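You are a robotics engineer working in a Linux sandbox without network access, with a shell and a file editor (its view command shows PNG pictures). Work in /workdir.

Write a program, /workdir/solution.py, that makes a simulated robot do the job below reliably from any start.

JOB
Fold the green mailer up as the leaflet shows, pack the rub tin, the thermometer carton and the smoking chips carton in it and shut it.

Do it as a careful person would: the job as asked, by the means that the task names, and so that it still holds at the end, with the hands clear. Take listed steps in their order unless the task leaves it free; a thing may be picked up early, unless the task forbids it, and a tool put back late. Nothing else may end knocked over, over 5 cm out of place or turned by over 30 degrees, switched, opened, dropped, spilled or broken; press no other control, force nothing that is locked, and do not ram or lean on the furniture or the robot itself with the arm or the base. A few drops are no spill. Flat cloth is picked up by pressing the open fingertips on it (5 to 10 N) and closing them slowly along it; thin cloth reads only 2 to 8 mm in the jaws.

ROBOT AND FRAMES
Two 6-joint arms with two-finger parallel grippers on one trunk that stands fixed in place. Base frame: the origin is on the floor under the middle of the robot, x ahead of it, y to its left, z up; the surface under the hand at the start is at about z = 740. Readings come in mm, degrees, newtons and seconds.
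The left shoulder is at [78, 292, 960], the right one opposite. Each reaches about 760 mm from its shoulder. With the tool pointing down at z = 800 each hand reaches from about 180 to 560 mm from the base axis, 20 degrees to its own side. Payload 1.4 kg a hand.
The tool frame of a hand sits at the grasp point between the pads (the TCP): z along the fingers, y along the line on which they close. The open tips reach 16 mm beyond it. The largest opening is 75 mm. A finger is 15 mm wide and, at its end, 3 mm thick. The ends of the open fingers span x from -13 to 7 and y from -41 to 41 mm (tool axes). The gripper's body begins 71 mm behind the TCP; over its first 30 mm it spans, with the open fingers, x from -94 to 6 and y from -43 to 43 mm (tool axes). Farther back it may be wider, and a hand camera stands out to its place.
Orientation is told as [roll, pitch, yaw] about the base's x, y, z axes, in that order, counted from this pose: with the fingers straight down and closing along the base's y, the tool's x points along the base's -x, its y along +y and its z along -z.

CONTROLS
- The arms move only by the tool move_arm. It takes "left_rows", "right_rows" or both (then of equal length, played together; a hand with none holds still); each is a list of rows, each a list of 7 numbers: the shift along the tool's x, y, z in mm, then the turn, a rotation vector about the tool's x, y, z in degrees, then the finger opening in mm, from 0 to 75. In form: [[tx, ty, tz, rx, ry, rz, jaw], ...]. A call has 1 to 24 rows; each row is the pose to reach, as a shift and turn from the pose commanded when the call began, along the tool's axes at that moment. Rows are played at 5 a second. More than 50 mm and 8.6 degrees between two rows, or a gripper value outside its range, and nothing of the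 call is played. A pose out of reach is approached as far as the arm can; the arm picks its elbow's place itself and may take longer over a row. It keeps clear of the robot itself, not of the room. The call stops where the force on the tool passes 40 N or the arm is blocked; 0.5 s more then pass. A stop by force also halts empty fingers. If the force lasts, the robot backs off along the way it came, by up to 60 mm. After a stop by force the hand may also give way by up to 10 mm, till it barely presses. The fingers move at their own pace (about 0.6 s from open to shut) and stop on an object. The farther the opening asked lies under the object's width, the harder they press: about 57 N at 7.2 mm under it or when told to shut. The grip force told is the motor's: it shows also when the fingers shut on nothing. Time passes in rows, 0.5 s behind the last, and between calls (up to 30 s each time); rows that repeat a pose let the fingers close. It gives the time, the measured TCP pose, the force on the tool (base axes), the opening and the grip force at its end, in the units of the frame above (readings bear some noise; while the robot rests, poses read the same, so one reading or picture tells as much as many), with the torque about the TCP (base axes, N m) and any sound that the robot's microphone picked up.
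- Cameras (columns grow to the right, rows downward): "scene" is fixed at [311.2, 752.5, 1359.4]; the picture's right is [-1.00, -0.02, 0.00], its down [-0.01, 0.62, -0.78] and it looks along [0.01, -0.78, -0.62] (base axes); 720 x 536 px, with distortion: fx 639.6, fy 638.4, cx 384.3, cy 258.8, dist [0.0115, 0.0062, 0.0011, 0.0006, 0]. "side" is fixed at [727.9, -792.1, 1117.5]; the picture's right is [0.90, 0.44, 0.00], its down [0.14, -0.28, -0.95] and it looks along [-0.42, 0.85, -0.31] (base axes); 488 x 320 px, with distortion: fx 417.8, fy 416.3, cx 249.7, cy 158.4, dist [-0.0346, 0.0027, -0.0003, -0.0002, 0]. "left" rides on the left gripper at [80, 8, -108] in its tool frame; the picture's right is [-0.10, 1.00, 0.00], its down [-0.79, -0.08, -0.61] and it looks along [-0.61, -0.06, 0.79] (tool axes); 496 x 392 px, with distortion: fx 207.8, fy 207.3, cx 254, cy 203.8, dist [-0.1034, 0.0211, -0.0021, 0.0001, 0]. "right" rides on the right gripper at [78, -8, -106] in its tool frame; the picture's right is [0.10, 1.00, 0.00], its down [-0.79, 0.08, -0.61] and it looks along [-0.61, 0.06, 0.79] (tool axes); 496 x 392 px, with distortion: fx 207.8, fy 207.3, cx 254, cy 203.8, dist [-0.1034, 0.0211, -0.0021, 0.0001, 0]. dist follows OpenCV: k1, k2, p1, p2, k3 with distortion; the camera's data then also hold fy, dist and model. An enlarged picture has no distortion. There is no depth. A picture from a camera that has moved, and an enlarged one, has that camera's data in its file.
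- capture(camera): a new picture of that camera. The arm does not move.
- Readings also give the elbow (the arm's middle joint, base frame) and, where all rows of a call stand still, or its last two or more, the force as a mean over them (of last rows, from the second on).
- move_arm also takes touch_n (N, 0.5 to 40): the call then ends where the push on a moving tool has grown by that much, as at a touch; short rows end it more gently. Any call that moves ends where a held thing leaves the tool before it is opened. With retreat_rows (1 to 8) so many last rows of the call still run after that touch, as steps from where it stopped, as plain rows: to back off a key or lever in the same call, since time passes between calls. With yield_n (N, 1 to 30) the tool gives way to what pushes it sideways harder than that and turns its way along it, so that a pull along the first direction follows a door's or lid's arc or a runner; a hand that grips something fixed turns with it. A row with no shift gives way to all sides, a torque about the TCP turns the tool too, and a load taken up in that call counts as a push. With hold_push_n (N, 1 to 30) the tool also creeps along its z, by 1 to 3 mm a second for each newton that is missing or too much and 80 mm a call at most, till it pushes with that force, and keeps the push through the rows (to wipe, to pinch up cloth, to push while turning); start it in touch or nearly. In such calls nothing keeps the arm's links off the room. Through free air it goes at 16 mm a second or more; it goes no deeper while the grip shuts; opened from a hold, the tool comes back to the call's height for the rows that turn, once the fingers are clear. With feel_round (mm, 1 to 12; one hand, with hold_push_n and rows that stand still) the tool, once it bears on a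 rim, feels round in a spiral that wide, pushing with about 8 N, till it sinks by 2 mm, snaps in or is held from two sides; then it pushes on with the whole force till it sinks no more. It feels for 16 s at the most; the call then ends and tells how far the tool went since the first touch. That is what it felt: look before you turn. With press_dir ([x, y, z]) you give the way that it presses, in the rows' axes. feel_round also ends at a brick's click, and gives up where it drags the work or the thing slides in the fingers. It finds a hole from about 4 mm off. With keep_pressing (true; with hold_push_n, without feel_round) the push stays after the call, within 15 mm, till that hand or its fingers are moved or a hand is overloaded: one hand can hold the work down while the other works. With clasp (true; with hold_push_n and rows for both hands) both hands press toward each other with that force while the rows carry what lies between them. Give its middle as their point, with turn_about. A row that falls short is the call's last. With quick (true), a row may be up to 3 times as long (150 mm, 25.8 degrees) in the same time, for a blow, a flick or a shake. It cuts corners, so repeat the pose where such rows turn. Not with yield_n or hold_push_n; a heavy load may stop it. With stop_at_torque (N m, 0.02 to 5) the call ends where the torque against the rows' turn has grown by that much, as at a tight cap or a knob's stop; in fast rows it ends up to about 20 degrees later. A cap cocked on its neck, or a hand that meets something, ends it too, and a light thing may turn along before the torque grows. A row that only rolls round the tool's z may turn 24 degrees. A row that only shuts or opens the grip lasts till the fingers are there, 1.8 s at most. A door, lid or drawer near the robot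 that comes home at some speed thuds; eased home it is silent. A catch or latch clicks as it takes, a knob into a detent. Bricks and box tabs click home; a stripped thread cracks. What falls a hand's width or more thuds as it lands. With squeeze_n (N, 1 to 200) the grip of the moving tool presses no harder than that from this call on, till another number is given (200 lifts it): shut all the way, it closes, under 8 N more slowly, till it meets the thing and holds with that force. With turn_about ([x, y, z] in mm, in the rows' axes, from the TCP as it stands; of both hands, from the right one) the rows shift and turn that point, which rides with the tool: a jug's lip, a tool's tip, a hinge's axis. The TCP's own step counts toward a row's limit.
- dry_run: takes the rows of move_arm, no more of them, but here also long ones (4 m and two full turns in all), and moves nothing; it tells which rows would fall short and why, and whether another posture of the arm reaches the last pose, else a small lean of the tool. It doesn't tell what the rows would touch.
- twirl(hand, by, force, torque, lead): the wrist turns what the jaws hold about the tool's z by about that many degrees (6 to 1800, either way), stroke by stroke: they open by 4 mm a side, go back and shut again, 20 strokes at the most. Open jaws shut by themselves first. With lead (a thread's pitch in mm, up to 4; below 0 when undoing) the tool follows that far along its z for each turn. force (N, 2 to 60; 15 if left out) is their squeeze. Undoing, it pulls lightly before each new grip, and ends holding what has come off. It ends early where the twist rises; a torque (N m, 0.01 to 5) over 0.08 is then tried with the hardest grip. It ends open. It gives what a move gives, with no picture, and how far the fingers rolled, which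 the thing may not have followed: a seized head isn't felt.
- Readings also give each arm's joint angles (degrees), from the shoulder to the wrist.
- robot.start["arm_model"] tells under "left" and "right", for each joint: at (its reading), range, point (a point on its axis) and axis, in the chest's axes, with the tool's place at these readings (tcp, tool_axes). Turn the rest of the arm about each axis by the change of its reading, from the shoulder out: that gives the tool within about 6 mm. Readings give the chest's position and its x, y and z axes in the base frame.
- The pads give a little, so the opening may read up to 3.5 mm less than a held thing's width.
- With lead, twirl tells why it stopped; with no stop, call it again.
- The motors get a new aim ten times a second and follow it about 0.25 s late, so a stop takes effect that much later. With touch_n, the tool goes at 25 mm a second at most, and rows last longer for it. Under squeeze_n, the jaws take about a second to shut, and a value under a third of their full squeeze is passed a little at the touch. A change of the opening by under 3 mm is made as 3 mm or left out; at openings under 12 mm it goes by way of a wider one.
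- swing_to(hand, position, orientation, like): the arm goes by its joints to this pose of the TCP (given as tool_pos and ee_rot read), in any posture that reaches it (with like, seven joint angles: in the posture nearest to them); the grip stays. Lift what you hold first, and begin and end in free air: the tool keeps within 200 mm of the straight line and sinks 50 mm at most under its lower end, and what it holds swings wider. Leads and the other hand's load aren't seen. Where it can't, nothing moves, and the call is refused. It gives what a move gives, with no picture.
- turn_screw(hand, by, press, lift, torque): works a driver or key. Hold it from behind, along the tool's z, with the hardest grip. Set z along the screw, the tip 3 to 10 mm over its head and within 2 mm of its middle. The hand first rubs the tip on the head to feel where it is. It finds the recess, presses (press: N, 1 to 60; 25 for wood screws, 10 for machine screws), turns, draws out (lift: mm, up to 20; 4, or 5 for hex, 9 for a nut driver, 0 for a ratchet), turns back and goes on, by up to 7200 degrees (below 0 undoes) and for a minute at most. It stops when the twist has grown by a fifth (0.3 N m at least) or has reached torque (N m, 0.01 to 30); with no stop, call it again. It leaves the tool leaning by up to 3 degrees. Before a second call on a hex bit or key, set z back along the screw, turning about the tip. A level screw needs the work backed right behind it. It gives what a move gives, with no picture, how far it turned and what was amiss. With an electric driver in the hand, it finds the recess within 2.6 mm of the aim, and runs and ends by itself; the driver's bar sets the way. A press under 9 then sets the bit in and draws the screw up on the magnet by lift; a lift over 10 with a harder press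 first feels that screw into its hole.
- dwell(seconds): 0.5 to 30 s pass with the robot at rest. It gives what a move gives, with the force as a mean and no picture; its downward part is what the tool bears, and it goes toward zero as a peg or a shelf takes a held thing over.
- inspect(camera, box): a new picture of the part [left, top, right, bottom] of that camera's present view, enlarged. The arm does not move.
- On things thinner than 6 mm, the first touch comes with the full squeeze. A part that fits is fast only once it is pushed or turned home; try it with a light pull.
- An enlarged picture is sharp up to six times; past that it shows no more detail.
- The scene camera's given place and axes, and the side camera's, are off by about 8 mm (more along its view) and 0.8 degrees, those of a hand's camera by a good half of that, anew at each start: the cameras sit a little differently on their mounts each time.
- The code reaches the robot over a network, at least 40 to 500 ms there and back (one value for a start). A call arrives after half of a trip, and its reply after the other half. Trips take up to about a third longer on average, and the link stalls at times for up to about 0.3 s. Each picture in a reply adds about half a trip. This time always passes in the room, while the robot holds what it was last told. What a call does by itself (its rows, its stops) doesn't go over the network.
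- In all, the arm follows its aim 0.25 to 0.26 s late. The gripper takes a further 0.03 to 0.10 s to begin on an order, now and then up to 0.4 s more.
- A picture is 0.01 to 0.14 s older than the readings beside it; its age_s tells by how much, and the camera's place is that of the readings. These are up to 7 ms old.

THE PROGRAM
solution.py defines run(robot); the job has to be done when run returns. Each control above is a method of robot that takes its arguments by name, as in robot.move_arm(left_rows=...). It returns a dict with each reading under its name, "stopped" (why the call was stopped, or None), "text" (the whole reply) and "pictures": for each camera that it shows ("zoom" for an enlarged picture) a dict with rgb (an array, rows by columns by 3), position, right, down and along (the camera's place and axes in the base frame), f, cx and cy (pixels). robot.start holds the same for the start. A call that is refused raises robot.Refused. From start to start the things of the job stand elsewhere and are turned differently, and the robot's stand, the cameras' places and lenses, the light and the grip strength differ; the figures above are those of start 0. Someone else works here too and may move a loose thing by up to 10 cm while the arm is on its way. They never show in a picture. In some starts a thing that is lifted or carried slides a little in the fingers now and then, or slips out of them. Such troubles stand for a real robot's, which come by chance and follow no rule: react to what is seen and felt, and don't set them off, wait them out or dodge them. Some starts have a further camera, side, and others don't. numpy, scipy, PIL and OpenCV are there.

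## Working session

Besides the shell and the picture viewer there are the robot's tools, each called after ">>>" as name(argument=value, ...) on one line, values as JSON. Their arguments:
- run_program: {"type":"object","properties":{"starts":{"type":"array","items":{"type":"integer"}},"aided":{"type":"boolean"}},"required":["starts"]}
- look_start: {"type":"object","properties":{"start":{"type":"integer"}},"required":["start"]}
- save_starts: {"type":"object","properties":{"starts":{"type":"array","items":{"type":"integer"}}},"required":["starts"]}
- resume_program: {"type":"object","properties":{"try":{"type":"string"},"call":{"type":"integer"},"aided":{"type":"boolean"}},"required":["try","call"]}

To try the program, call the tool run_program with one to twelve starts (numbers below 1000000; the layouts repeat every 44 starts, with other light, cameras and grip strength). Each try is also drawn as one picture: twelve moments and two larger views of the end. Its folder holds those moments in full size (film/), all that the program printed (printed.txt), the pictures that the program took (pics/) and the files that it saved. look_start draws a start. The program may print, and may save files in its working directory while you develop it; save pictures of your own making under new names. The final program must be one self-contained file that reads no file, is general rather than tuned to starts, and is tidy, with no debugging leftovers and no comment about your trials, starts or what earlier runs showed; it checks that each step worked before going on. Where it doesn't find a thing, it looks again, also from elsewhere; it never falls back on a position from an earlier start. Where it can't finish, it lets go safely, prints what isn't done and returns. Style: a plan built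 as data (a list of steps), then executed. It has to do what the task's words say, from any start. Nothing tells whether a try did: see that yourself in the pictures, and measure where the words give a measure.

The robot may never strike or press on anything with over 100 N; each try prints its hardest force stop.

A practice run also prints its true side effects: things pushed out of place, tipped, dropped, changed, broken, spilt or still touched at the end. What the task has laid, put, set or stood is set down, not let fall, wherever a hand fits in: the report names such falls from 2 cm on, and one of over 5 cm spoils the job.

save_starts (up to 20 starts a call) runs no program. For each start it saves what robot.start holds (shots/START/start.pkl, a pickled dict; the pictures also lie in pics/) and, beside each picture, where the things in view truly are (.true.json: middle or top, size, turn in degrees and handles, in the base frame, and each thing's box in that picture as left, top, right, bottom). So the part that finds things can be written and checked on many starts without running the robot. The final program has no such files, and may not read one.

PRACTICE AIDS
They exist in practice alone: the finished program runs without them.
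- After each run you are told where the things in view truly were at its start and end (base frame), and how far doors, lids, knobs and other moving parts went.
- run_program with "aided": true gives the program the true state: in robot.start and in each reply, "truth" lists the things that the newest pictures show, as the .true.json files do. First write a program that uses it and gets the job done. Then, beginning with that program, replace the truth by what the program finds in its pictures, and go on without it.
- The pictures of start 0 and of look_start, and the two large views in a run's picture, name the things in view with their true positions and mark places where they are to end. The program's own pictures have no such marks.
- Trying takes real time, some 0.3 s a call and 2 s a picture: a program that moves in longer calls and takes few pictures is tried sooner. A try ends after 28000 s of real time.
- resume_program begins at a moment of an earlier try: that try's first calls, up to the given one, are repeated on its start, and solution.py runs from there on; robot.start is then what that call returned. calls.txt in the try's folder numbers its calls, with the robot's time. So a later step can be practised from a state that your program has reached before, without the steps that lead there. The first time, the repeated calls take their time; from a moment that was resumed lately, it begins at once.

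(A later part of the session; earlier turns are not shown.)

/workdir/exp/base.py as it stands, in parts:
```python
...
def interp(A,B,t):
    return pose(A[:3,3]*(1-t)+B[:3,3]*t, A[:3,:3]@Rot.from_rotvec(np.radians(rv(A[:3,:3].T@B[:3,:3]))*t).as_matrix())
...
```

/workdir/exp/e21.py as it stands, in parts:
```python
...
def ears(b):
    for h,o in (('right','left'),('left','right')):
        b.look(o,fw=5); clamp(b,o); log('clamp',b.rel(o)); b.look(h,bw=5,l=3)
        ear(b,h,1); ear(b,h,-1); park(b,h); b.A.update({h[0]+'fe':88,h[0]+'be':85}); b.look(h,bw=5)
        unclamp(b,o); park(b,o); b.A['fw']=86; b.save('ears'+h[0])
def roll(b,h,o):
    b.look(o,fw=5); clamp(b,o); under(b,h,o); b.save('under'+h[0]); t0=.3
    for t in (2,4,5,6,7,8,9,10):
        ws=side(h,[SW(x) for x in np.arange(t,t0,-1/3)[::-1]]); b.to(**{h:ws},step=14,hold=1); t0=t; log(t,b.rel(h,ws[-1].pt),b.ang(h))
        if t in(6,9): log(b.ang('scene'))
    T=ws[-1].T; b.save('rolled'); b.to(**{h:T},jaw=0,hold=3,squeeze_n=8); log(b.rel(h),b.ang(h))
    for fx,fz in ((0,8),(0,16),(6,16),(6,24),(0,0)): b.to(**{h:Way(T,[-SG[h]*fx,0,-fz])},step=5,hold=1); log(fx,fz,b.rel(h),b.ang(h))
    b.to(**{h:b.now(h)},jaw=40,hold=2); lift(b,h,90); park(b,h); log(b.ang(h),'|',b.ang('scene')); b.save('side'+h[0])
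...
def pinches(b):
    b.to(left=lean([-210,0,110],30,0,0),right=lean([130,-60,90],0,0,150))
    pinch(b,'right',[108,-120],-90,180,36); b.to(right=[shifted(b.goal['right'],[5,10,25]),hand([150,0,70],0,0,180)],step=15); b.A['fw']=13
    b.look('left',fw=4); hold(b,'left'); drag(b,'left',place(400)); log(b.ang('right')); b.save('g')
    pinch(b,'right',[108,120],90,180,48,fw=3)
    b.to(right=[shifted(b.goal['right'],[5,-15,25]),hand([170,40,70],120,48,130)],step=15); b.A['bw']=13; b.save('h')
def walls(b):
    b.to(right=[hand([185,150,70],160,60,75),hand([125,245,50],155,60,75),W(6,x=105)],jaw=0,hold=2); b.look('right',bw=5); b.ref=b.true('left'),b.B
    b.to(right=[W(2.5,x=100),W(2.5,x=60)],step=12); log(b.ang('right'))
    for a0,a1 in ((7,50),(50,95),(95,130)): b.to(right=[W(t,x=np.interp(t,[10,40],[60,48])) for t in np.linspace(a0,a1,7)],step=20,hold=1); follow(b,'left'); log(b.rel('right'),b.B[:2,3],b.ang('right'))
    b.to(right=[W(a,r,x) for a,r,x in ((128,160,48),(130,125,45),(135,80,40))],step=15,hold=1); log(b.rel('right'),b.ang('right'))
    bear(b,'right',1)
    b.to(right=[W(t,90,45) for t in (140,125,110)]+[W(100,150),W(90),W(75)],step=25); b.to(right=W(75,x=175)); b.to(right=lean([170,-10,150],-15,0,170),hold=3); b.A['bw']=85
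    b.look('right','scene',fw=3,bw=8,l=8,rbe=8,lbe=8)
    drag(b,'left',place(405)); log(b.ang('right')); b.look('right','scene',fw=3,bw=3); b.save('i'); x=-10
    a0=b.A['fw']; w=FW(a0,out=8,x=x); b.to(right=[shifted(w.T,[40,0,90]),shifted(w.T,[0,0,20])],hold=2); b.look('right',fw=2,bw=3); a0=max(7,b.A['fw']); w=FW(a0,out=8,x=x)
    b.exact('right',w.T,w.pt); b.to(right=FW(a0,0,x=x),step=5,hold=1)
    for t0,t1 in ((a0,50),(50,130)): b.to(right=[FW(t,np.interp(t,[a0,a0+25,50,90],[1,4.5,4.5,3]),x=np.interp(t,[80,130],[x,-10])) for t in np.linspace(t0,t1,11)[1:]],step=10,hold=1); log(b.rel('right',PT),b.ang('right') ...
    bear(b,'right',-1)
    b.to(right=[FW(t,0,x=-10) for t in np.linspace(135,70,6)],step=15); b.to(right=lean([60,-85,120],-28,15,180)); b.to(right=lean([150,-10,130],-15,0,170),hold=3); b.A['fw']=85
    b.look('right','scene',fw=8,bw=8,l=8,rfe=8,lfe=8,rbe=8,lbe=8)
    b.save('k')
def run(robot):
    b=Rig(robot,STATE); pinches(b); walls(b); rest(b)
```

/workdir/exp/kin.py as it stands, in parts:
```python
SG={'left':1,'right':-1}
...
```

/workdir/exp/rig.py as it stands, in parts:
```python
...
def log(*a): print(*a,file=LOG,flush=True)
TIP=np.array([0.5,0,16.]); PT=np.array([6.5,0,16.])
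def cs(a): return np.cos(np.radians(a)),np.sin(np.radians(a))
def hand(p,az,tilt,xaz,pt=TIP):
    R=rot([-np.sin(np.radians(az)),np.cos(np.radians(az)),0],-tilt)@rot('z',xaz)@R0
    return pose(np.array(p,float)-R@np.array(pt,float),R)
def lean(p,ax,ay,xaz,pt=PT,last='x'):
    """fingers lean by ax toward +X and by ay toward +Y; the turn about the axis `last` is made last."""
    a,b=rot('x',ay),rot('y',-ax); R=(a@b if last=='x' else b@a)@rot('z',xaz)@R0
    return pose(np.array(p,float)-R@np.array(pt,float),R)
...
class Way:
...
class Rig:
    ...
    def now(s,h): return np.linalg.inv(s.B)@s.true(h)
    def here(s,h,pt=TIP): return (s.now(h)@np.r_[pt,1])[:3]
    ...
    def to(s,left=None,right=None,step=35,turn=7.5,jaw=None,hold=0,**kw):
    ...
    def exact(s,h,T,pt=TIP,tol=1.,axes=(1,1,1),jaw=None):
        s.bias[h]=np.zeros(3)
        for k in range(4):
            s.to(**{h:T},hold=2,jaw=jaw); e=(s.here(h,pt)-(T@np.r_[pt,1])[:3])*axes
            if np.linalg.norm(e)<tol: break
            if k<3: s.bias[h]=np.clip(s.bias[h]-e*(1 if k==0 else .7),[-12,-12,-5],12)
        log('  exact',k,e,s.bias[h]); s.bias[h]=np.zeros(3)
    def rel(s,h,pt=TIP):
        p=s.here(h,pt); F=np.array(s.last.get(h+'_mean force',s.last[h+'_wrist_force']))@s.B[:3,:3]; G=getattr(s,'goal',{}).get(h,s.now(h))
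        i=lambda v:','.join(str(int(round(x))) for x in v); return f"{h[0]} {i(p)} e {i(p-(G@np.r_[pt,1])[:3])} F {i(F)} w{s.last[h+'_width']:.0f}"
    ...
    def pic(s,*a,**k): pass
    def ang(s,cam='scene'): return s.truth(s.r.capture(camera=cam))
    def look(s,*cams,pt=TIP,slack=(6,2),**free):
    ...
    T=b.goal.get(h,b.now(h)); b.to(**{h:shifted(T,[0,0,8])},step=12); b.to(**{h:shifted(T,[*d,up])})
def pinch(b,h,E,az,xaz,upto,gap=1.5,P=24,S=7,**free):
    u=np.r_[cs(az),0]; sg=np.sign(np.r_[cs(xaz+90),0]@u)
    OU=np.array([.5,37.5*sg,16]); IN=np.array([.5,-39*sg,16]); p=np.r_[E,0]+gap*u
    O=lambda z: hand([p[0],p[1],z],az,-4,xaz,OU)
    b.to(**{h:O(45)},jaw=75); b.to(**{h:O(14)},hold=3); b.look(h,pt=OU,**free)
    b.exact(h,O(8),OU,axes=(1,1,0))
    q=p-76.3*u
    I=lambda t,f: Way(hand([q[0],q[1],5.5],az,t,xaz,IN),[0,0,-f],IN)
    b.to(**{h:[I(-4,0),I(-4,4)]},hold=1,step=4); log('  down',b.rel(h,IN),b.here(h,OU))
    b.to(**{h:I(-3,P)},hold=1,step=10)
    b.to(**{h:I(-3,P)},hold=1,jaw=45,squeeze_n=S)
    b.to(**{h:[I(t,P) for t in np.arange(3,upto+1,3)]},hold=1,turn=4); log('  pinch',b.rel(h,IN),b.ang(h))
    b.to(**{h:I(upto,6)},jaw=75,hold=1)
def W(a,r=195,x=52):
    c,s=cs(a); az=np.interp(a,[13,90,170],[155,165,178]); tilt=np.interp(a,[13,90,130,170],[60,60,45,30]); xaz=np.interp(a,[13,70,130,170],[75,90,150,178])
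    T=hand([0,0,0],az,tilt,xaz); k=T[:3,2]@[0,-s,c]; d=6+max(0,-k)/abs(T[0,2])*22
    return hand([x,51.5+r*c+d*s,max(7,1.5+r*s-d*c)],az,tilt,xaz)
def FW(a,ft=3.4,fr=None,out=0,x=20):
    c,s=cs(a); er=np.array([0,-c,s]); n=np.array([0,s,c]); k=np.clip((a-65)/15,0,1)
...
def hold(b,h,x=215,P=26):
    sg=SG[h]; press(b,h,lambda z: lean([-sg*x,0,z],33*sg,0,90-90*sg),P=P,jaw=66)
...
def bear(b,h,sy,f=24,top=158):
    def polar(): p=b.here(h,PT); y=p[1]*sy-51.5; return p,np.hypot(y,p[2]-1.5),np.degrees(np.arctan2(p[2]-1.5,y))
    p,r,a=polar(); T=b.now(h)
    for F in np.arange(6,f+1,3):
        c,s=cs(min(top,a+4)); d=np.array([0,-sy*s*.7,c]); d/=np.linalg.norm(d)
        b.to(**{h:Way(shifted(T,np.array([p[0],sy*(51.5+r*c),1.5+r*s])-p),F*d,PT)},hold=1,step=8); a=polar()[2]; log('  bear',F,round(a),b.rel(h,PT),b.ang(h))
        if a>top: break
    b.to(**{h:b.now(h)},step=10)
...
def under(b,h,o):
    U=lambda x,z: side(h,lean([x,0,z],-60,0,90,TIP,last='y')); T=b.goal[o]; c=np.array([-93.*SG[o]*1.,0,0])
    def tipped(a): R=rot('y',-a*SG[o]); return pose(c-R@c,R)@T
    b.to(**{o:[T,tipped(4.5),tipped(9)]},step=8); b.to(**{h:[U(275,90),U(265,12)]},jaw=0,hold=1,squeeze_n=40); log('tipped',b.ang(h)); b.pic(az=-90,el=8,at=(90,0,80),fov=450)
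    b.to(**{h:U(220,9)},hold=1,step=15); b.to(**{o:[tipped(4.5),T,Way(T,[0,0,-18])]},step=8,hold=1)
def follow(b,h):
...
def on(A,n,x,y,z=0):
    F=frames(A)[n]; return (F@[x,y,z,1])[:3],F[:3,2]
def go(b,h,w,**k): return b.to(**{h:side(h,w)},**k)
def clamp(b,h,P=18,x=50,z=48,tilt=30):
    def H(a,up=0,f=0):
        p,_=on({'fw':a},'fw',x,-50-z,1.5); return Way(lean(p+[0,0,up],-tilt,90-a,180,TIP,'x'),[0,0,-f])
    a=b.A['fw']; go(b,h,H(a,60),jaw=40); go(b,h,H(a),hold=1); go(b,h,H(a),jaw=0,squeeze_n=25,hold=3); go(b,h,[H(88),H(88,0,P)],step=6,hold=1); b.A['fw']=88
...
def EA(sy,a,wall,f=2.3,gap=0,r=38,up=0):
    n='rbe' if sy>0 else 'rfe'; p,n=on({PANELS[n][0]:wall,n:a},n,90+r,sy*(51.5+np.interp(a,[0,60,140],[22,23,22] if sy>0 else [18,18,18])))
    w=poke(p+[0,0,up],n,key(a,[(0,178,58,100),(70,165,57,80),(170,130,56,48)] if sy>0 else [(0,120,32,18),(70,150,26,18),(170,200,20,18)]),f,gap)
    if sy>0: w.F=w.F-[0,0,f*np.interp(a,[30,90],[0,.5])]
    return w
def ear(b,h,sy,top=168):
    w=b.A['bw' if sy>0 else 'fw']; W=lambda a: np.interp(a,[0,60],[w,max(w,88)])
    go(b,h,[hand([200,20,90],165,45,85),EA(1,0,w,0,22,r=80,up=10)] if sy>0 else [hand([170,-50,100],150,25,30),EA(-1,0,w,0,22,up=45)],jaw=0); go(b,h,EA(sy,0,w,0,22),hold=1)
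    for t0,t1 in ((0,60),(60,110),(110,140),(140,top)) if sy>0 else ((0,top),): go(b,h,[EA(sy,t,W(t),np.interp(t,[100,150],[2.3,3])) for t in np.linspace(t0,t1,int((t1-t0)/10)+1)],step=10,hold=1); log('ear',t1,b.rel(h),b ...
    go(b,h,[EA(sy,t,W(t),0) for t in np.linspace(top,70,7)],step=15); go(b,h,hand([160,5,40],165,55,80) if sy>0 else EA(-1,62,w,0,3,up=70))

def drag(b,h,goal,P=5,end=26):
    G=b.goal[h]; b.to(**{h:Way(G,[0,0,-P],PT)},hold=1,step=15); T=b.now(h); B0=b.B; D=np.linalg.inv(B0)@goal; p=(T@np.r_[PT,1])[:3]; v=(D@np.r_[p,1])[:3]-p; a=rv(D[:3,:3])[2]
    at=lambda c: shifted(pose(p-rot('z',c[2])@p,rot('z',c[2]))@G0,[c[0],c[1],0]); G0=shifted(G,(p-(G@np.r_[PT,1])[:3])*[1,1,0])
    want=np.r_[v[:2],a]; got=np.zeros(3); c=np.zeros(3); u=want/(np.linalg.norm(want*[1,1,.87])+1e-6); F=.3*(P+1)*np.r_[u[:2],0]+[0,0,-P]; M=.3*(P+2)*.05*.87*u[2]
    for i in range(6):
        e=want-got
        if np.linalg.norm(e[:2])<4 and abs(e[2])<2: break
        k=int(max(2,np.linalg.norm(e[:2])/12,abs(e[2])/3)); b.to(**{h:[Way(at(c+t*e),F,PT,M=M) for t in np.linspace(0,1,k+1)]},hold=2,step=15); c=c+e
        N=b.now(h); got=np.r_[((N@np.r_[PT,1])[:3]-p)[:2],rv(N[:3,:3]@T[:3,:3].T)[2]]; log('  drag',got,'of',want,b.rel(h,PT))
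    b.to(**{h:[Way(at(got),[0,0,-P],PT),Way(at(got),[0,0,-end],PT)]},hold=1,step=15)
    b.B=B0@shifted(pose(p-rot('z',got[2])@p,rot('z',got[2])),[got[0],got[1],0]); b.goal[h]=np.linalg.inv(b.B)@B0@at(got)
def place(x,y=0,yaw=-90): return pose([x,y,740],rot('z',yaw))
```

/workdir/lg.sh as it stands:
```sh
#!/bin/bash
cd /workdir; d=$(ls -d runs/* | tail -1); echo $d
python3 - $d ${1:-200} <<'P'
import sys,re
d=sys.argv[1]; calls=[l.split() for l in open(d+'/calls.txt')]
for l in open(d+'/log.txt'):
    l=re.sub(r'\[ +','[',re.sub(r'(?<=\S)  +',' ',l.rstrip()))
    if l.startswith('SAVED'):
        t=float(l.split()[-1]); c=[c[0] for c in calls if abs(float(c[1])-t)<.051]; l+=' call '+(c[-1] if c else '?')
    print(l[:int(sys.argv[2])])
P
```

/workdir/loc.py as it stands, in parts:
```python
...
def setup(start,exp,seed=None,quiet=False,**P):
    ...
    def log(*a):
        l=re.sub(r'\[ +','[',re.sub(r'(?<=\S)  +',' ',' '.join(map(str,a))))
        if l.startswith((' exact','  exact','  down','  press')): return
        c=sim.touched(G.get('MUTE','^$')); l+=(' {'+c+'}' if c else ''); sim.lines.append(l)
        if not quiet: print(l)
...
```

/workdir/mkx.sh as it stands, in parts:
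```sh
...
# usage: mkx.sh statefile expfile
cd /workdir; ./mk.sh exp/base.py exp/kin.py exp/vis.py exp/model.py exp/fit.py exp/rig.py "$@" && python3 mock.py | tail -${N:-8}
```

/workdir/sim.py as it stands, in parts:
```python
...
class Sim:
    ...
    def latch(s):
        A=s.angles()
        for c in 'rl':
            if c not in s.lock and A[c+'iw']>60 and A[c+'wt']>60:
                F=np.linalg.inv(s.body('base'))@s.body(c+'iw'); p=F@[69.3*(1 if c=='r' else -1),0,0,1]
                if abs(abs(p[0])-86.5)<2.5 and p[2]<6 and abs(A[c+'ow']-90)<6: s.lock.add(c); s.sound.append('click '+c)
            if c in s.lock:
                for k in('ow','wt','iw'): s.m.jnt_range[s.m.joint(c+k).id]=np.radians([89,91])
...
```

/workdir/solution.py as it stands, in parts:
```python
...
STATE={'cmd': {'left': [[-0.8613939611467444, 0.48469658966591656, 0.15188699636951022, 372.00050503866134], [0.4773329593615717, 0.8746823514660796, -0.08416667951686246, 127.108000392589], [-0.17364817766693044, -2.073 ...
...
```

```bash
cd /workdir && ./lg.sh 150 | grep -v -e exact -e down -e press -e look
```

```text
runs/033_start16
  pinch r 107,-43,5 e -1,2,0 F 1,-1,23 w70 M[383, 7, 742] y-92 t0 rfe=8 fw=39
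  drag [3.8 -0.8 2.8] of [3.7 0.7 2.8] l -212,-3,6 e 0,-2,1 F -3,0,7 w66
M[384, 6, 742] y-92 t0 fw=14
SAVED g t 47.2 call 33
  pinch r 110,32,-11 e 2,-13,-16 F 0,0,21 w46 M[384, 6, 742] y-92 t0
SAVED h t 73.8 call 48
M[384, 6, 742] y-92 t0
r 50,194,134 e 2,2,-4 F 1,0,-1 w0 [391.2 3.5] M[384, 6, 742] y-92 t0
r 48,47,196 e 0,2,-1 F -1,1,-1 w0 [391.1 3.2] M[384, 6, 742] y-92 t0 fw=14
r 48,-68,155 e 0,1,0 F -1,1,1 w0 [391.1 3.2] M[384, 6, 742] y-92 t0 fw=14
r 40,-4,64 e 0,-4,2 F 0,-3,1 w0 M[384, 6, 742] y-92 t0 fw=14
  bear 6 161 r 60,-44,34 e 16,-33,-22 F 0,0,0 w0 M[384, 6, 742] y-92 t0 fw=14
  drag [2.9 0.1 2.8] of [4.4 4.2 2.7] l -210,-5,6 e -2,-4,1 F -3,-1,8 w66
  drag [5.8 4.9 2.7] of [4.4 4.2 2.7] l -207,0,7 e 0,-3,2 F -1,-4,5 w66
M[386, 4, 742] y-93 t0
SAVED i t 112.6 call 72
r -8,-101,48 e 1,-1,0 F 0,-5,-1 w0 M[390, 4, 745] y-92 t1 fw=42
r -9,-12,55 e -2,3,5 F 0,-2,4 w0 M[391, 4, 742] y-92 t0 fw=128
  bear 6 133 r -9,-6,50 e 0,2,-2 F -2,-4,2 w0 M[391, 4, 742] y-92 t0 fw=134
  bear 9 138 r -8,-2,46 e 0,1,-1 F -1,-6,5 w0 M[391, 4, 742] y-92 t0 fw=139 lfe=-4 rfe=-4
  bear 12 142 r -8,0,42 e 1,0,0 F 1,-6,10 w0 M[391, 4, 741] y-92 t0 fw=143 lfe=-11 rfe=-11
  bear 15 145 r -8,3,39 e 1,0,0 F 0,-6,14 w0 M[391, 4, 741] y-92 t0 fw=146 lfe=-20 rfe=-20
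  bear 18 149 r -8,5,36 e 1,-1,0 F 1,-9,18 w0 M[391, 4, 741] y-92 t0 fw=150 lfe=-28 rfe=-28
  bear 21 152 r -7,6,32 e 2,-1,0 F 0,-7,21 w0 M[391, 4, 741] y-92 t0 fw=153 lfe=-39 rfe=-39
  bear 24 160 r -6,9,24 e 2,0,-4 F 1,-8,22 w0 M[391, 4, 741] y-92 t0 fw=160 lfe=-65 rfe=-65
SAVED k t 147.2 call 105
clamp l -54,-55,46 e -4,-1,-2 F 0,-2,19 w3
ear 60 r 109,16,22 e -5,-10,-2 F 1,2,-1 w0 M[387, 5, 742] y-92 t0 lfe=-38 fw=88 rfe=-38
ear 110 r 80,15,21 e -2,-1,-3 F 1,1,-2 w0 M[387, 5, 742] y-92 t0 lfe=-38 fw=88 rfe=-38
ear 140 r 62,29,26 e 0,7,3 F 1,-1,3 w0 M[387, 5, 742] y-92 t0 lfe=-38 fw=88 rfe=-38
ear 168 r 59,47,22 e 8,9,1 F 1,-2,1 w0 M[387, 5, 742] y-92 t0 lfe=-38 fw=88 rfe=-38
ear 168 r 61,-59,18 e 3,-21,-1 F 1,-1,0 w0 M[418, 32, 742] y-84 t0 rfe=-119 lfe=-38 fw=84
SAVED earsr t 204.2 call 139
clamp r 52,-56,46 e 2,-3,-2 F 2,-2,19 w3
ear 60 l -108,15,22 e 6,-10,-2 F 0,2,-1 w0 M[393, 9, 742] y-92 t0 rfe=-66 fw=88 lfe=-38
ear 110 l -79,15,21 e 3,-2,-2 F -2,1,-1 w0 M[393, 9, 742] y-92 t0 rfe=-66 fw=88 lfe=-38
ear 140 l -63,28,23 e -1,6,1 F 0,1,0 w0 M[393, 9, 742] y-92 t0 rfe=-66 fw=88 lfe=-38
ear 168 l -58,49,25 e -6,11,3 F -1,-1,1 w0 M[393, 9, 742] y-92 t0 rfe=-66 fw=88 lfe=-38
ear 168 l -57,-59,20 e 1,-21,1 F -2,-1,1 w0 M[420, -17, 742] y-101 t0 rfe=-66 lfe=-7 fw=84
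SAVED earsl t 255.2 call 169
tipped M[416, -11, 757] y-100 t7 lfe=-6 fw=88 low=5 lwt=2 lbe=2 rfe=-66
SAVED underr t 276.1 call 179
2 r 187,0,83 e -3,0,0 F 1,2,-2 w0 M[416, -9, 742] y-99 t0 riw=8 lfe=-6 fw=88 rwt=9 row=34 rfe=-66
4 r 85,-3,127 e -4,-3,0 F 1,0,-1 w40 M[416, -9, 742] y-99 t0 riw=6 rwt=8 lfe=-6 fw=88 row=89 rfe=-68
5 r 50,-3,114 e -4,-3,4 F 2,-2,2 w72 M[416, -9, 741] y-99 t0 riw=14 rwt=35 lfe=-6 fw=88 row=92 rfe=-81
6 r 42,-3,77 e 2,-3,-2 F 1,-1,1 w61 M[416, -9, 741] y-99 t0 rwt=79 riw=12 row=92 lfe=-6 fw=88 rfe=-81
M[416, -9, 741] y-99 t0 rwt=79 riw=12 row=92 lfe=-6 fw=88 rfe=-81
7 r 47,-6,48 e 3,-6,-6 F 2,-3,2 w49 M[416, -9, 741] y-99 t0 riw=10 rwt=112 row=92 lfe=-6 fw=88 rfe=-79
8 r 63,-6,28 e 6,-6,-7 F 2,-1,2 w36 M[416, -9, 742] y-99 t0 riw=9 row=87 rwt=140 lfe=-6 fw=88 rfe=-66
9 r 70,-5,27 e -2,-5,3 F 8,-4,6 w30 M[417, -8, 742] y-99 t0 riw=9 row=88 rwt=144 lfe=-6 fw=88 rfe=-68
M[417, -8, 742] y-99 t0 riw=9 row=88 rwt=144 lfe=-6 fw=88 rfe=-68
STOP stopped in row 4 (right hand): the arm was blocked; the commanded pose is now the measured one
10 r 73,-2,30 e -13,-2,11 F 3,0,1 w29 M[419, -6, 743] y-98 t1 riw=2 row=88 rwt=150 lfe=-6 fw=88 rfe=-68
SAVED rolled t 292.0 call 196
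r 79,3,33 e -12,0,10 F 3,-2,6 w31 M[420, -6, 742] y-98 t1 riw=2 row=88 rwt=150 lfe=-6 fw=88 rfe=-68
0 8 r 80,2,31 e -12,-1,8 F 1,-1,14 w32 M[421, -5, 741] y-98 t0 riw=2 row=88 rwt=150 lfe=-6 fw=88 rfe=-68
0 16 r 80,2,30 e -12,-2,6 F 2,-1,22 w32 M[421, -5, 741] y-98 t0 riw=2 row=89 rwt=150 lfe=-6 fw=88 rfe=-68
6 16 r 87,1,28 e -5,-2,4 F -2,-2,22 w32 M[421, -5, 741] y-98 t0 riw=2 row=88 rwt=150 lfe=-6 fw=88 rfe=-68
6 24 r 88,-1,23 e -3,-4,0 F -3,-2,27 w32 M[421, -5, 741] y-98 t0 riw=2 row=88 rwt=150 lfe=-6 fw=88 rfe=-68
0 0 r 79,4,31 e -13,1,8 F 3,-1,5 w32 M[421, -5, 742] y-98 t0 riw=2 row=88 rwt=150 lfe=-6 fw=88 rfe=-68
M[420, -5, 742] y-98 t0 lfe=-6 fw=88 riw=2 rwt=92 row=50 rfe=-66 | M[420, -5, 742] y-98 t0 lfe=-6 fw=88 riw=2 rwt=92 row=50 rfe=-66
SAVED sider t 317.8 call 214
```

```bash
cd /workdir && ./lg.sh 190 | sed -n 2,16p; ls runs/033_start16/pics | head; cat exp/fit.py; cat exp/cal.py
```

```text
  look ('right',) 229 433 dB [-1.9 0.9] 0.2 [0.3 -0.2 -0.9] | M[384, 6, 741] y-92 t0
  exact 1 [0.5 -0.6 0. ] [1.4 -1. 0. ]
  down r 107,-46,8 e -1,0,3 F 0,2,7 w75 [106.8 -121.9 3.6]
  pinch r 107,-43,5 e -1,2,0 F 1,-1,23 w70 M[383, 7, 742] y-92 t0 rfe=8 fw=39
  look ('left',) 513 617 dB [-0.9 -1.5] -0.2 fw=15~1 [0.2 0.3 0.7] | M[384, 6, 742] y-92 t0 fw=14
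  press l -218,-7,2 e -3,-7,-3 F 1,-2,26 w66
  drag [3.8 -0.8 2.8] of [3.7 0.7 2.8] l -212,-3,6 e 0,-2,1 F -3,0,7 w66
M[384, 6, 742] y-92 t0 fw=14
SAVED g t 47.2 call 33
  look ('right',) 310 578 dB [-7.3 3.5] -2.3 fw=15~1 [1.2 -0.7 -3.1] | M[384, 6, 742] y-92 t0
  exact 3 [0.8 -0.7 -0. ] [-1.3 -0.9 0. ]
  down r 107,48,7 e -1,2,1 F 2,-3,4 w75 [107.3 123.9 2.2]
  pinch r 110,32,-11 e 2,-13,-16 F 0,0,21 w46 M[384, 6, 742] y-92 t0
SAVED h t 73.8 call 48
  look ('right',) 11 160 dB [-7.9 5.6] -0.0 bw=16~1 [1.4 -1. 0.8] | M[384, 6, 742] y-92 t0
015_right.json
015_right.png
020_right.json
020_right.png
029_right.json
029_right.png
033_left.json
033_left.png
043_right.json
043_right.png
NAMES=list(PANELS); HINGES=NAMES[1:]
def lineage(n): return [] if n=='base' else [n]+lineage(PANELS[n][0])
MOVES=np.array([[j in lineage(n) for j in HINGES] for n in NAMES])
def _samples():
    P=[];N=[];K=[]
    for k,n in enumerate(NAMES):
        p,nn=dense(np.array(PANELS[n][3],float),3.0); P+=list(p);N+=list(nn);K+=[k]*len(p)
    return np.array(P),np.array(N),np.array(K)
EP,EN,EK=_samples()
def at(im,q): return ndi.map_coordinates(im,[q[...,1],q[...,0]],order=1,mode='nearest')
class View:
    def __init__(s,p,T,pivot=None,slack=(2.5,.8)):
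        s.p=p; s.T=T; s.pivot=T[:3,3] if pivot is None else pivot; s.slack=slack
        f=cv2.GaussianBlur(p['rgb'].astype(np.float32),(0,0),0.7); s.lin=f[...,1]-0.75*f[...,0]-0.25*f[...,2]
        s.g=np.clip((s.lin/(f.mean(2)+20)-.1)/.2,0,1); s.lum=f.mean(2)
        s.gy,s.gx=np.gradient(cv2.GaussianBlur(s.g,(0,0),1.2))
def covered(C,P,Fs):
    """Whether the rays from C through the points P meet a panel."""
    hit=np.zeros(len(P),bool)
    for n,F in Fs.items():
        c=(C-F[:3,3])@F[:3,:3]; d=(P-C)@F[:3,:3]; A=np.array(PANELS[n][3],float); D=np.roll(A,-1,0)-A
        t=((3. if c[2]>1.5 else 0.)-c[2])/np.where(np.abs(d[:,2])<1e-6,1e-6,d[:,2]); Q=c[:2]+d[:,:2]*t[:,None]
        hit|=(t>0)&(D[:,0]*(Q[:,None,1]-A[:,1])-D[:,1]*(Q[:,None,0]-A[:,0])>=0).all(1)
    return hit
def silhouette(v,T,Fs):
    """Points of the model's outline as the camera at T (box frame) sees it: place, panel, pixel, outward normal."""
    M=np.array([Fs[n] for n in NAMES])[EK]; R=M[:,:3,:3]; C=T[:3,3]
    h=((C-M[:,:3,3])*R[:,:,2]).sum(1)-1.5
    P=np.einsum('nij,nj->ni',R,np.c_[EP,np.where(h>0,3.,0.)])+M[:,:3,3]
    N=np.einsum('nij,nj->ni',R[:,:,:2],EN); Q=(P-C)@T[:3,:3]; u=project(v.p,T,P); H,W=v.g.shape; dist=np.linalg.norm(Q,axis=1)
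    ok=(Q[:,2]>15)&(np.hypot(Q[:,0],Q[:,1])<1.7*Q[:,2])&(u[:,0]>3)&(u[:,1]>3)&(u[:,0]<W-4)&(u[:,1]<H-4)&(np.abs(h)>.1*dist)
    P,N,R,u,dist,k=P[ok],N[ok],R[ok],u[ok],dist[ok],EK[ok]
    tg=np.cross(R[:,:,2],N); m=np.cross(tg,P-C); m/=np.linalg.norm(m,axis=1)[:,None]; m*=np.sign((m*N).sum(1))[:,None]
    px=(dist/v.p['f'])[:,None]; ok=~covered(C,P+m*px*1.5,Fs)&~covered(C,P+m*px*4,Fs)
    P,k,u,tg,m=P[ok],k[ok],u[ok],tg[ok],m[ok]
    t=project(v.p,T,P+tg)-u; size=np.linalg.norm(t,axis=1); n=np.c_[t[:,1],-t[:,0]]/size[:,None]; n*=np.sign((n*(project(v.p,T,P+m)-u)).sum(1))[:,None]
    return P,k,u,n,np.clip(size,.2,1.5)
def match(v,u,n,reach):
    """Distance along each normal to the nearest edge of the green card that runs the same way."""
    ts=np.arange(-reach,reach+.1,1.); q=u[:,None]+ts[None,:,None]*n[:,None]; H,W=v.g.shape
    gx,gy=at(v.gx,q),at(v.gy,q); d=-(gx*n[:,:1]+gy*n[:,1:]); g=at(v.g,q)
    cross=(g[:,:-1]>=.5)&(g[:,1:]<.5)&(d[:,1:]>.07)&(d[:,1:]>.85*np.hypot(gx,gy)[:,1:])&(q[:,1:].min(2)>2)&(q[:,1:,0]<W-3)&(q[:,1:,1]<H-3)
    i=np.where(cross,np.abs(ts[:-1]+.5),1e3).argmin(1); ok=cross.any(1); t=ts[i]+.5
    pr=at(v.lin,u[:,None]+(t[:,None]+np.arange(-3,3.01,.5))[...,None]*n[:,None]); hi=pr[:,:2].mean(1); lo=pr[:,-2:].mean(1)
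    return t-3.25+.5*np.clip((pr-lo[:,None])/np.maximum(hi-lo,1)[:,None],0,1).sum(1),ok&(hi-lo>3)
def fit_model(views,B,ang,free={},slack=(8,3),scales=(12,6,3,1.5,.8)):
    """Fits the mailer's place, the hinges in free (name: spread) and the small errors of the cameras' places."""
    js=[HINGES.index(n) for n in free]; na=3+len(js); x=np.zeros(na+6*len(views))
    sig=np.r_[slack[0],slack[0],slack[1],list(free.values()),[t for v in views for t in np.repeat(v.slack,3)]]
    def unpack():
        A=dict(ang); A.update({n:ang.get(n,0)+x[3+i] for i,n in enumerate(free)}); Ds=[]
        for i,v in enumerate(views):
            D=twist(x[na+6*i:na+6*i+6]); D[:3,3]+=v.pivot-D[:3,:3]@v.pivot; Ds.append(D)
        return B@twist([x[0],x[1],0,0,0,x[2]]),A,Ds
    for sc in scales:
        for it in range(3):
            Bn,A,Ds=unpack(); Fs=frames(A); iB=np.linalg.inv(Bn); Hs=np.diag(1/sig**2); g=-x/sig**2; good=np.zeros(len(NAMES)); seen=np.zeros(len(NAMES))
            for i,(v,D) in enumerate(zip(views,Ds)):
                T=iB@D@v.T; P,k,u,n,w=silhouette(v,T,Fs)
                if len(P)<5: continue
                r,ok=match(v,u,n,int(2.5*sc+2)); hit=ok&(np.abs(r)<1.3)
                good+=np.bincount(k,hit,len(NAMES)); seen+=np.bincount(k,None,len(NAMES))
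                P,k,u,n,w,r=P[ok],k[ok],u[ok],n[ok],w[ok],r[ok]
                G=np.stack([((project(v.p,T,P+e*.1)-u)*n).sum(1)/.1 for e in np.eye(3)],1); J=np.zeros((len(P),len(x))); rad=np.pi/180
                J[:,:2]=G[:,:2]; J[:,2]=np.cross(P,G)[:,2]*rad
                for c,j in enumerate(js):
                    par,p,d,_=PANELS[HINGES[j]]; F=Fs[par]
                    J[:,3+c]=MOVES[k,j]*(np.cross(P-(F@[*p,1.5,1])[:3],G)@(F[:3,:3]@[d[1],-d[0],0]))*rad
                Gw=G@Bn[:3,:3].T; J[:,na+6*i:na+6*i+3]=-Gw; J[:,na+6*i+3:na+6*i+6]=-np.cross(P@Bn[:3,:3].T+Bn[:3,3]-v.pivot,Gw)*rad
                w=w/(1+(r/sc)**2)**2/(2*max(sc/2,.8))**2; Hs+=J.T@(J*w[:,None]); g+=J.T@(w*r)
            x+=np.linalg.solve(Hs,g)
    Bn,A,Ds=unpack(); sd=np.sqrt(np.diag(np.linalg.inv(Hs)))
    return dict(B=Bn,ang=A,D=Ds,good=dict(zip(NAMES,good)),seen=dict(zip(NAMES,seen)),n=int(good.sum()),of=int(seen.sum()),sd=dict(zip(free,sd[3:na])),sdB=sd[:3],cost=float((x**2/sig**2).sum()))
LOG=open('log.txt','a')
def log(*a): print(*a,file=LOG,flush=True)
TIP=np.array([0.5,0,16.])
def things(r):
    th=r.get('truth',[]); th=th['things'] if isinstance(th,dict) else th
    return {t['name']:t for t in th}
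def tips_px(p,X,g):
    out=[]
    for sy in (-1,1):
        u=project(p,X,[6,38.5*sy,16])[0]
        x0,y0=int(u[0])-25,int(u[1])-25
        w=cv2.resize(g[y0:y0+65,x0:x0+51],None,fx=4,fy=4,interpolation=cv2.INTER_CUBIC)
        thr=0.5*(np.percentile(w[-60:],10)+np.percentile(w[:60],50))
        lab,n=ndi.label(w<thr); ids,c=np.unique(lab[-1][lab[-1]>0],return_counts=True)
        m=lab==ids[c.argmax()]; ys,xs=np.nonzero(m); t=ys.min()
        out.append([x0+(xs[ys<t+6].mean()+.5)/4-.5,y0+t/4-.5])
    return np.array(out)
def hand(p,az,tilt,xaz,pt=TIP):
    """tool z leans by tilt toward azimuth az; before leaning, tool -x points to azimuth xaz."""
    R=rot([-np.sin(np.radians(az)),np.cos(np.radians(az)),0],-tilt)@rot('z',xaz)@R0
    return pose(np.array(p,float)-R@np.array(pt,float),R)
class Rig(Bot):
    def __init__(s,robot,state=None):
        super().__init__(robot); s.off={h:np.zeros(6) for h in SG}; s.n=0
        if state: s.__dict__.update({k:(dict((h,np.array(x)) for h,x in v.items()) if isinstance(v,dict) else np.array(v)) for k,v in state.items()}); s.jaw={h:float(v) for h,v in s.jaw.items()}
        else: s.X={h:np.linalg.inv(read_pose(robot.start,h))@camT(robot.start['pictures'][h]) for h in SG}
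    def save(s,name):
        st={k:({h:np.array(x).tolist() for h,x in v.items()} if isinstance(v,dict) else v.tolist()) for k,v in s.__dict__.items() if k in('off','X','B','cmd','jaw','G','B0')}
        open(name+'.state','w').write('STATE='+repr(st)+'\n'); log('SAVED',name,'t',s.last.get('time'))
    def true(s,h): return fk(h,joints(s.last,h)+s.off[h])
    def aim(s,h,T,F=None,pt=TIP):
        q=ik(h,T)
        if q is None: raise RuntimeError(f'{h} out of reach {T[:3,3]}')
        if F is not None:
            P=T[:3,3]+T[:3,:3]@pt
            q=q+np.degrees(np.array([np.cross(a,P-p)@F/1000 for p,a in fk(h,q,True)[1]])/[75,75,75,12,10,9])
        q=q-s.off[h]
        if (q<LIM[:,0]+1).any() or (q>LIM[:,1]-1).any(): raise RuntimeError(f'{h} limit {T[:3,3]} {q}')
        return fk(h,q)
    def want(s,h): return fk(h,ik(h,s.cmd[h])+s.off[h])
    def to(s,left=None,right=None,frame=None,**kw):
        F=s.B if frame is None else frame
        a={h:[s.aim(h,F@T) if not isinstance(T,tuple) else s.aim(h,F@T[0],F[:3,:3]@np.array(T[1],float),*T[2:]) for T in (w if isinstance(w,list) else [w])] for h,w in (('left',left),('right',right)) if w is not None}
        r=s.go(**a,**kw)
        if 'out of reach' in r['text']: print([l for l in r['text'].split('\n') if 'reach' in l])
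        return r
    def rel(s,h,pt=TIP):
        T=np.linalg.inv(s.B)@s.true(h); W=np.linalg.inv(s.B)@s.want(h); F=np.array(s.last.get(h+'_mean force',s.last[h+'_wrist_force']))@s.B[:3,:3]
        p=T[:3,3]+T[:3,:3]@pt
        return f"{h[0]} tip {p} e {p-(W[:3,3]+W[:3,:3]@pt)} F {F} w {s.last[h+'_width']}"
    def seen(s,h,pt=TIP):
        p=s.r.capture(camera=h)['pictures'][h]
        T,n,info=fit_cam(p,np.linalg.inv(s.B)@s.true(h)@s.X[h],scales=(8,3,1.2,.7)); T=T@np.linalg.inv(s.X[h])
        return T[:3,3]+T[:3,:3]@pt,n
    def ang(s,tag='',cam='scene',box=None):
        r=s.r.capture(camera=cam) if box is None else s.r.inspect(camera=cam,box=list(box))
        th=things(r); o=[]
        for n,t in th.items():
            if n=='green mailer': o.insert(0,f"M{[int(v) for v in t['centre']]} y{t['yaw']:.0f} t{t['tilt']}")
            elif 'now' in t and abs(t['now'])>0.5: o.append(''.join(w[0] for w in n.split()[2:])+f"={t['now']:.0f}")
        return tag+' '+' '.join(o)
    def zoom(s,P,cam='scene',half=110):
        p=s.r.start['pictures'][cam] if 'pictures' in s.r.start and cam in s.r.start['pictures'] else s.pics[cam]
        u=project(p,camT(p),(s.B@np.r_[P,1])[:3])[0]; H,W=p['rgb'].shape[:2]; hh=half*H/W
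        x=np.clip(u[0],half,W-half); y=np.clip(u[1],hh,H-hh)
        return [int(x-half),int(y-hh),int(x+half),int(y+hh)]
    def calibrate(s,B0):
        s.B=B0; views=[]; c=B0[:3,3]; gs={h:[] for h in SG}
        for k,(dx,dy,z,tilt,daz,dr) in enumerate([(20,130,170,15,0,0),(0,100,110,30,-45,-30),(10,90,100,25,45,40),(-10,120,70,10,0,0)]):
            a={}
            for h,sg in SG.items():
                p=np.array([c[0]+dx,c[1]+sg*dy,740+z]); az=np.degrees(np.arctan2(p[1]-300*sg,p[0]-60))
                for extra in range(0,40,3):
                    T=hand(p,az+daz*sg*(1-extra/60),tilt+extra,az+dr*sg)
                    if margin(h,T)>6: break
                a[h]=T
            s.to(**a,frame=np.eye(4),hold=3,step=45,turn=8,jaw=75)
            for h in SG:
                p=s.r.capture(camera=h)['pictures'][h]; q=joints(s.last,h)
                T,n,info=fit_cam(p,np.linalg.inv(B0)@fk(h,q+[0,-2,1,-2,0,0])@s.X[h]); gs[h].append(p['rgb'].astype(np.float32).max(2))
                log('view',h,n,info and info['n'])
                if n>300: views.append((h,q,T))
        tp={h:tips_px(p,s.X[h],np.max(gs[h],0)) for h in SG}
        def res(x):
            B=B0@twist([x[0],x[1],0,0,0,x[2]]); R=[]
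            for i,h in enumerate(SG):
                o=x[3+12*i:9+12*i]; m=x[9+12*i:15+12*i]; X=s.X[h]@twist(m)
                R+=[*((o-[0,-2,1,-2,0,0])/[.5,1,1.5,1.5,1,2]),*(m[:3]/4),*(m[3:]/.45)]
                R+=list(((project(p,X,[[6.3,-39.1,16],[6.3,39.1,16]])-tp[h])/.4).ravel())
                for hh,q,T in views:
                    if hh==h:
                        E=np.linalg.inv(fk(h,q+o))@B@T@np.linalg.inv(X); R+=[*(E[:3,3]/.9),*(rv(E[:3,:3])/.3)]
            return np.array(R)
        f=least_squares(res,np.zeros(27),loss='soft_l1'); x=f.x
        s.B=B0@twist([x[0],x[1],0,0,0,x[2]])
        for i,h in enumerate(SG): s.off[h]=x[3+12*i:9+12*i]; s.X[h]=s.X[h]@twist(x[9+12*i:15+12*i])
        log('cal',x,'rms',np.std(f.fun),np.abs(f.fun).max())
def truthB(r):
    m=things(r)['green mailer']; return pose([*m['centre'][:2],740],rot('z',m['yaw']))
```

```bash
cd /workdir && ./lg.sh 190 | grep -A1 "bear 24"
python3 - <<'E'
s=open('exp/rig.py').read()
i=s.index("def pinch("); j=s.index("def W(")
s=s[:i]+'''def pinch(b,h,E,az,xaz,upto,gap=1.5,P=24,S=7,**free):
    u=np.r_[cs(az),0]; sg=np.sign(np.r_[cs(xaz+90),0]@u)
    OU=np.array([.5,37.5*sg,16]); IN=np.array([.5,-39*sg,16]); p=np.r_[E,0]+gap*u
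    O=lambda z: hand([p[0],p[1],z],az,-4,xaz,OU)
    q=p-76.3*u
    I=lambda t,f,pt=IN: Way(hand([q[0],q[1],5.5],az,t,xaz,IN),[0,0,-f],pt)
    b.to(**{h:O(45)},jaw=75)
    for k in range(4):
        b.to(**{h:O(14)},hold=3,jaw=75); b.look(h,pt=OU,slack=(15,4),**free)
        b.exact(h,O(8),OU,axes=(1,1,0))
        b.to(**{h:[I(-3,0,TIP),I(-3,5,TIP),I(-3,14,TIP)]},hold=1,step=4); t0=np.degrees(np.arcsin(b.now(h)[:3,2]@u)); log('  down',b.rel(h,IN),b.here(h,OU),t0); t0=t0-.7-1.2*k
        b.to(**{h:I(t0,P)},hold=1,step=10)
        b.to(**{h:I(t0,P)},hold=1,jaw=45,squeeze_n=S); log('  shut',b.rel(h,IN))
        if b.last[h+'_width']>66: break
        b.to(**{h:I(t0,0)},step=10)
    b.to(**{h:[I(t,P) for t in np.arange(3,upto+1,3)]},hold=1,turn=4); log('  pinch',b.rel(h,IN),b.ang(h))
    b.to(**{h:I(upto,6)},jaw=75,hold=1)
'''+s[j:]
i=s.index("def ear("); j=s.index("def drag(")
s=s[:i]+'''def ear(b,h,sy,top=168):
    w=b.A['bw' if sy>0 else 'fw']; a0=min(0,b.A.get(h[0]+('be' if sy>0 else 'fe'),0)); W=lambda a: np.interp(a,[0,60],[w,max(w,88)])
    go(b,h,[hand([200,20,90],165,45,85),EA(1,a0,w,0,18,r=80,up=10)] if sy>0 else [hand([170,-50,100],150,25,30),EA(-1,a0,w,0,18,up=55)],jaw=0); go(b,h,EA(sy,a0,w,0,18),hold=1)
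    for t0,t1 in ((a0,110),(110,top)) if sy>0 else ((a0,top),): go(b,h,[EA(sy,t,W(t),np.interp(t,[100,150],[2.3,3])) for t in np.linspace(t0,t1,int((t1-t0)/10)+1)],step=10,hold=1); log('ear',t1,b.rel(h),b.ang(h))
    go(b,h,[EA(sy,t,W(t),0) for t in np.linspace(top,70,7)],step=15); go(b,h,hand([160,5,40],165,55,80) if sy>0 else EA(-1,62,w,0,3,up=70))
def earclamp(b,h,P=12,to=88):
    def H(a,up=0,f=0):
        p,_=on({'bw':a,'rbe':90},'rbe',90+24,51.5+26); T=lean(p+[0,-.5*up,up],0,a-45,90,TIP); return Way(T,[0,0,-f],(np.linalg.inv(T)@[90,45,0,1])[:3])
    a=b.A['bw']; go(b,h,H(a,75),jaw=40); go(b,h,H(a),hold=1); go(b,h,H(a),jaw=0,squeeze_n=30,hold=3); go(b,h,[H(to),H(to,0,P)],step=6,hold=1); b.A['bw']=to

'''+s[j:]
s=s.replace("b.to(**{o:[tipped(4.5),T,Way(T,[0,0,-18])]},step=8,hold=1)","b.to(**{o:[tipped(4.5),T,Way(T,[0,0,-14],(np.linalg.inv(T)@[-90*SG[o],b.at,0,1])[:3])]},step=8,hold=1)")
open('exp/rig.py','w').write(s)
s=open('exp/e21.py').read()
s=s.replace("bear(b,'right',1)","bear(b,'right',1,15)").replace("bear(b,'right',-1)","bear(b,'right',-1,21)")
s=s.replace("b.look(o,fw=5); clamp(b,o); under(b,h,o)","b.look(o,fw=5,bw=8,l=3); earclamp(b,o); log('earclamp',b.rel(o),b.ang(o)); b.pic(az=180); b.at=45; under(b,h,o)")
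s=s.replace("b.A['bw']=85\n","b.A.update(bw=85,rbe=-10,lbe=-10)\n").replace("b.A['fw']=85\n","b.A.update(fw=85,rfe=-20,lfe=-20)\n")
s=s.replace("b.look(h,bw=5,l=3)","b.look(h,bw=5,l=3,**{h[0]+'fe':10,h[0]+'be':10})")
s=s.replace("hold(b,'left'); drag(b,'left',place(400));","hold(b,'left');").replace("drag(b,'left',place(405))","drag(b,'left',place(405,5))")
open('exp/e22.py','w').write(s)
E
python3 loc.py runs/008_start16/a.state exp/e22.py | cut -c1-190 | grep -v bear | tail -32
```

```text
  bear 24 160 r -6,9,24 e 2,0,-4 F 1,-8,22 w0 M[391, 4, 741] y-92 t0 fw=160 lfe=-65 rfe=-65
  look ('right', 'scene') 289 808 dB [4.7 0.6] 1.1 fw=92~4 bw=88~4 l=1~7 rfe=0~2 lfe=0~8 rbe=0~8 lbe=0~8 [-1.1 -0. 1. ] [3.9 -1.7 8.8] | M[391, 4, 742] y-92 t0 rfe=-38 lfe=-38 fw=94
STOP force
  shut r 108,55,-2 e 0,10,-8 F 2,-5,23 w47 {Rtip-|rbe:26 Rtip+|rbe:8}
  shut r 108,50,-2 e 0,5,-8 F 2,-6,23 w60 {Rtip-|rbe:15 Rtip+|rbe:8 Rtip-|table:25}
  shut r 108,54,-2 e 0,9,-8 F 2,-6,23 w52 {Rtip-|table:25 Rtip-|rbe:13 Rtip+|rbe:8}
  shut r 108,57,-2 e 0,12,-7 F 2,-6,23 w46 {Rtip-|table:26 Rtip-|rbe:13 Rtip+|rbe:7}
STOP force {Rtip-|table:18 Rtip-|rbe:11 Rtip+|rbe:12}
  pinch r 109,59,5 e 1,13,-1 F 1,-2,0 w45 
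STOP force {Rtip+|rbe:3}
SAVED h 74 
x=394 {Rtip-|tf:5}
r 52,190,137 e 4,-2,0 F 0,2,0 w0 [394.1 4.7]  {Rtip-|tf:4}
r 48,46,197 e 0,2,0 F 0,2,0 w0 [394. 4.7] 
r 48,-69,154 e 0,1,-1 F 0,1,0 w0 [394. 4.7] 
r 40,-2,62 e 0,-1,0 F 0,-1,0 w-0 
  drag [-1.2 0.8 2.2] of [-0.4 1.6 2.5] l -218,-3,3 e -1,-1,-2 F 0,0,5 w66

SAVED i 108 
r -7,-98,49 e 3,2,1 F 1,-5,-2 w-0 fw=43 x=401 yaw=-91
r -6,-9,55 e 0,7,5 F 1,-4,4 w-0 fw=128
SAVED k 133 fw=92 rfe=-6 lfe=-6 {base|rfe:6 base|lfe:6 rfe|row:18 lfe|low:19}
clamp l -55,-58,42 e -5,-5,-5 F 0,0,18 w3
ear 110 r 79,17,23 e -3,1,-1 F 0,1,-1 w0 fw=88 x=397 y=9 {Rtip-|table:62 Rtip-|rbe:2 Rtip+|rbe:4}
ear 168 r 57,49,24 e 6,12,2 F 1,0,1 w0 
ear 168 r 62,-38,22 e 4,0,3 F 4,2,3 w-0 rfe=166 x=400 y=14 {Rtip+|rfe:3 Rtip-|rfe:4 Rmid-|rfe:1}
SAVED earsr 183 rfe=91 {Rtip-|rfe:3 Rmid-|rfe:1 Rtip+|rfe:.2}
clamp r 56,-57,42 e 6,-4,-6 F 1,-1,18 w3
ear 110 l -79,16,23 e 3,0,-1 F 0,1,-1 w0  {Ltip+|table:34 Ltip-|lbe:5}
ear 168 l -57,49,25 e -5,12,3 F 0,1,1 w0 y=11
ear 168 l -51,-35,23 e 7,3,4 F 1,2,0 w-0 lfe=165 x=404 y=0 {Ltip-|lfe:2 Ltip+|lfe:3}
SAVED earsl 228 lfe=91 {Ltip+|lfe:3}
ERR left out of reach [458.3  90.7 851.4]
real 41 sim 228
```

```bash
cd /workdir && sed -i "s/' exact','  exact','  down','  press'/' exact','  exact','  press'/" loc.py && python3 - <<'E'
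s=open('exp/e22.py').read()
open('exp/t.py','w').write(s+"\ndef run(robot):\n    b=Rig(robot,STATE); pinches(b)\n")
E
python3 loc.py runs/008_start16/a.state exp/t.py | cut -c1-190 | head -12
```

```text
  down r 110,-48,2 e 2,-3,-3 F 1,1,14 w75 [109.5 -124.7 -0.4] -1.9958333951126856 {Rtip+|table:14}
  shut r 110,-52,-1 e 2,-7,-6 F 1,1,24 w74 {Rtip+|table:15 Rtip-|row:19}
  pinch r 107,-42,-3 e -1,3,-9 F 2,-3,23 w70 fw=40 x=391 y=5 yaw=-93 {Rtip+|table:5 Rtip-|row:25 Rtip+|rfe:14}
fw=15 {Rtip+|rfe:14 Rtip-|row:17}
SAVED g 23 
STOP force
  down r 108,42,4 e 0,-3,-2 F 0,-1,15 w75 [108.3 118.3 -0.8] -3.395543416743616 {Rtip-|rbe:14}
  shut r 108,55,-2 e 0,10,-8 F 2,-5,23 w47 {Rtip-|rbe:26 Rtip+|rbe:8}
  down r 109,42,1 e 1,-3,-4 F 0,-1,14 w75 [109. 118.6 -3.2] -3.3802513905887057 {Rtip-|rbe:15 Rtip+|rbe:7 Rtip-|table:13}
  shut r 108,50,-2 e 0,5,-8 F 2,-6,23 w60 {Rtip-|table:25 Rtip-|rbe:11 Rtip+|rbe:8}
  down r 109,42,1 e 1,-3,-4 F 0,0,14 w75 [108.9 118.6 -3.1] -3.3899912356202035 {Rtip-|table:16 Rtip-|rbe:13 Rtip+|rbe:8}
  shut r 108,54,-2 e 0,9,-8 F 2,-6,23 w52 {Rtip-|table:25 Rtip-|rbe:12 Rtip+|rbe:7}
```

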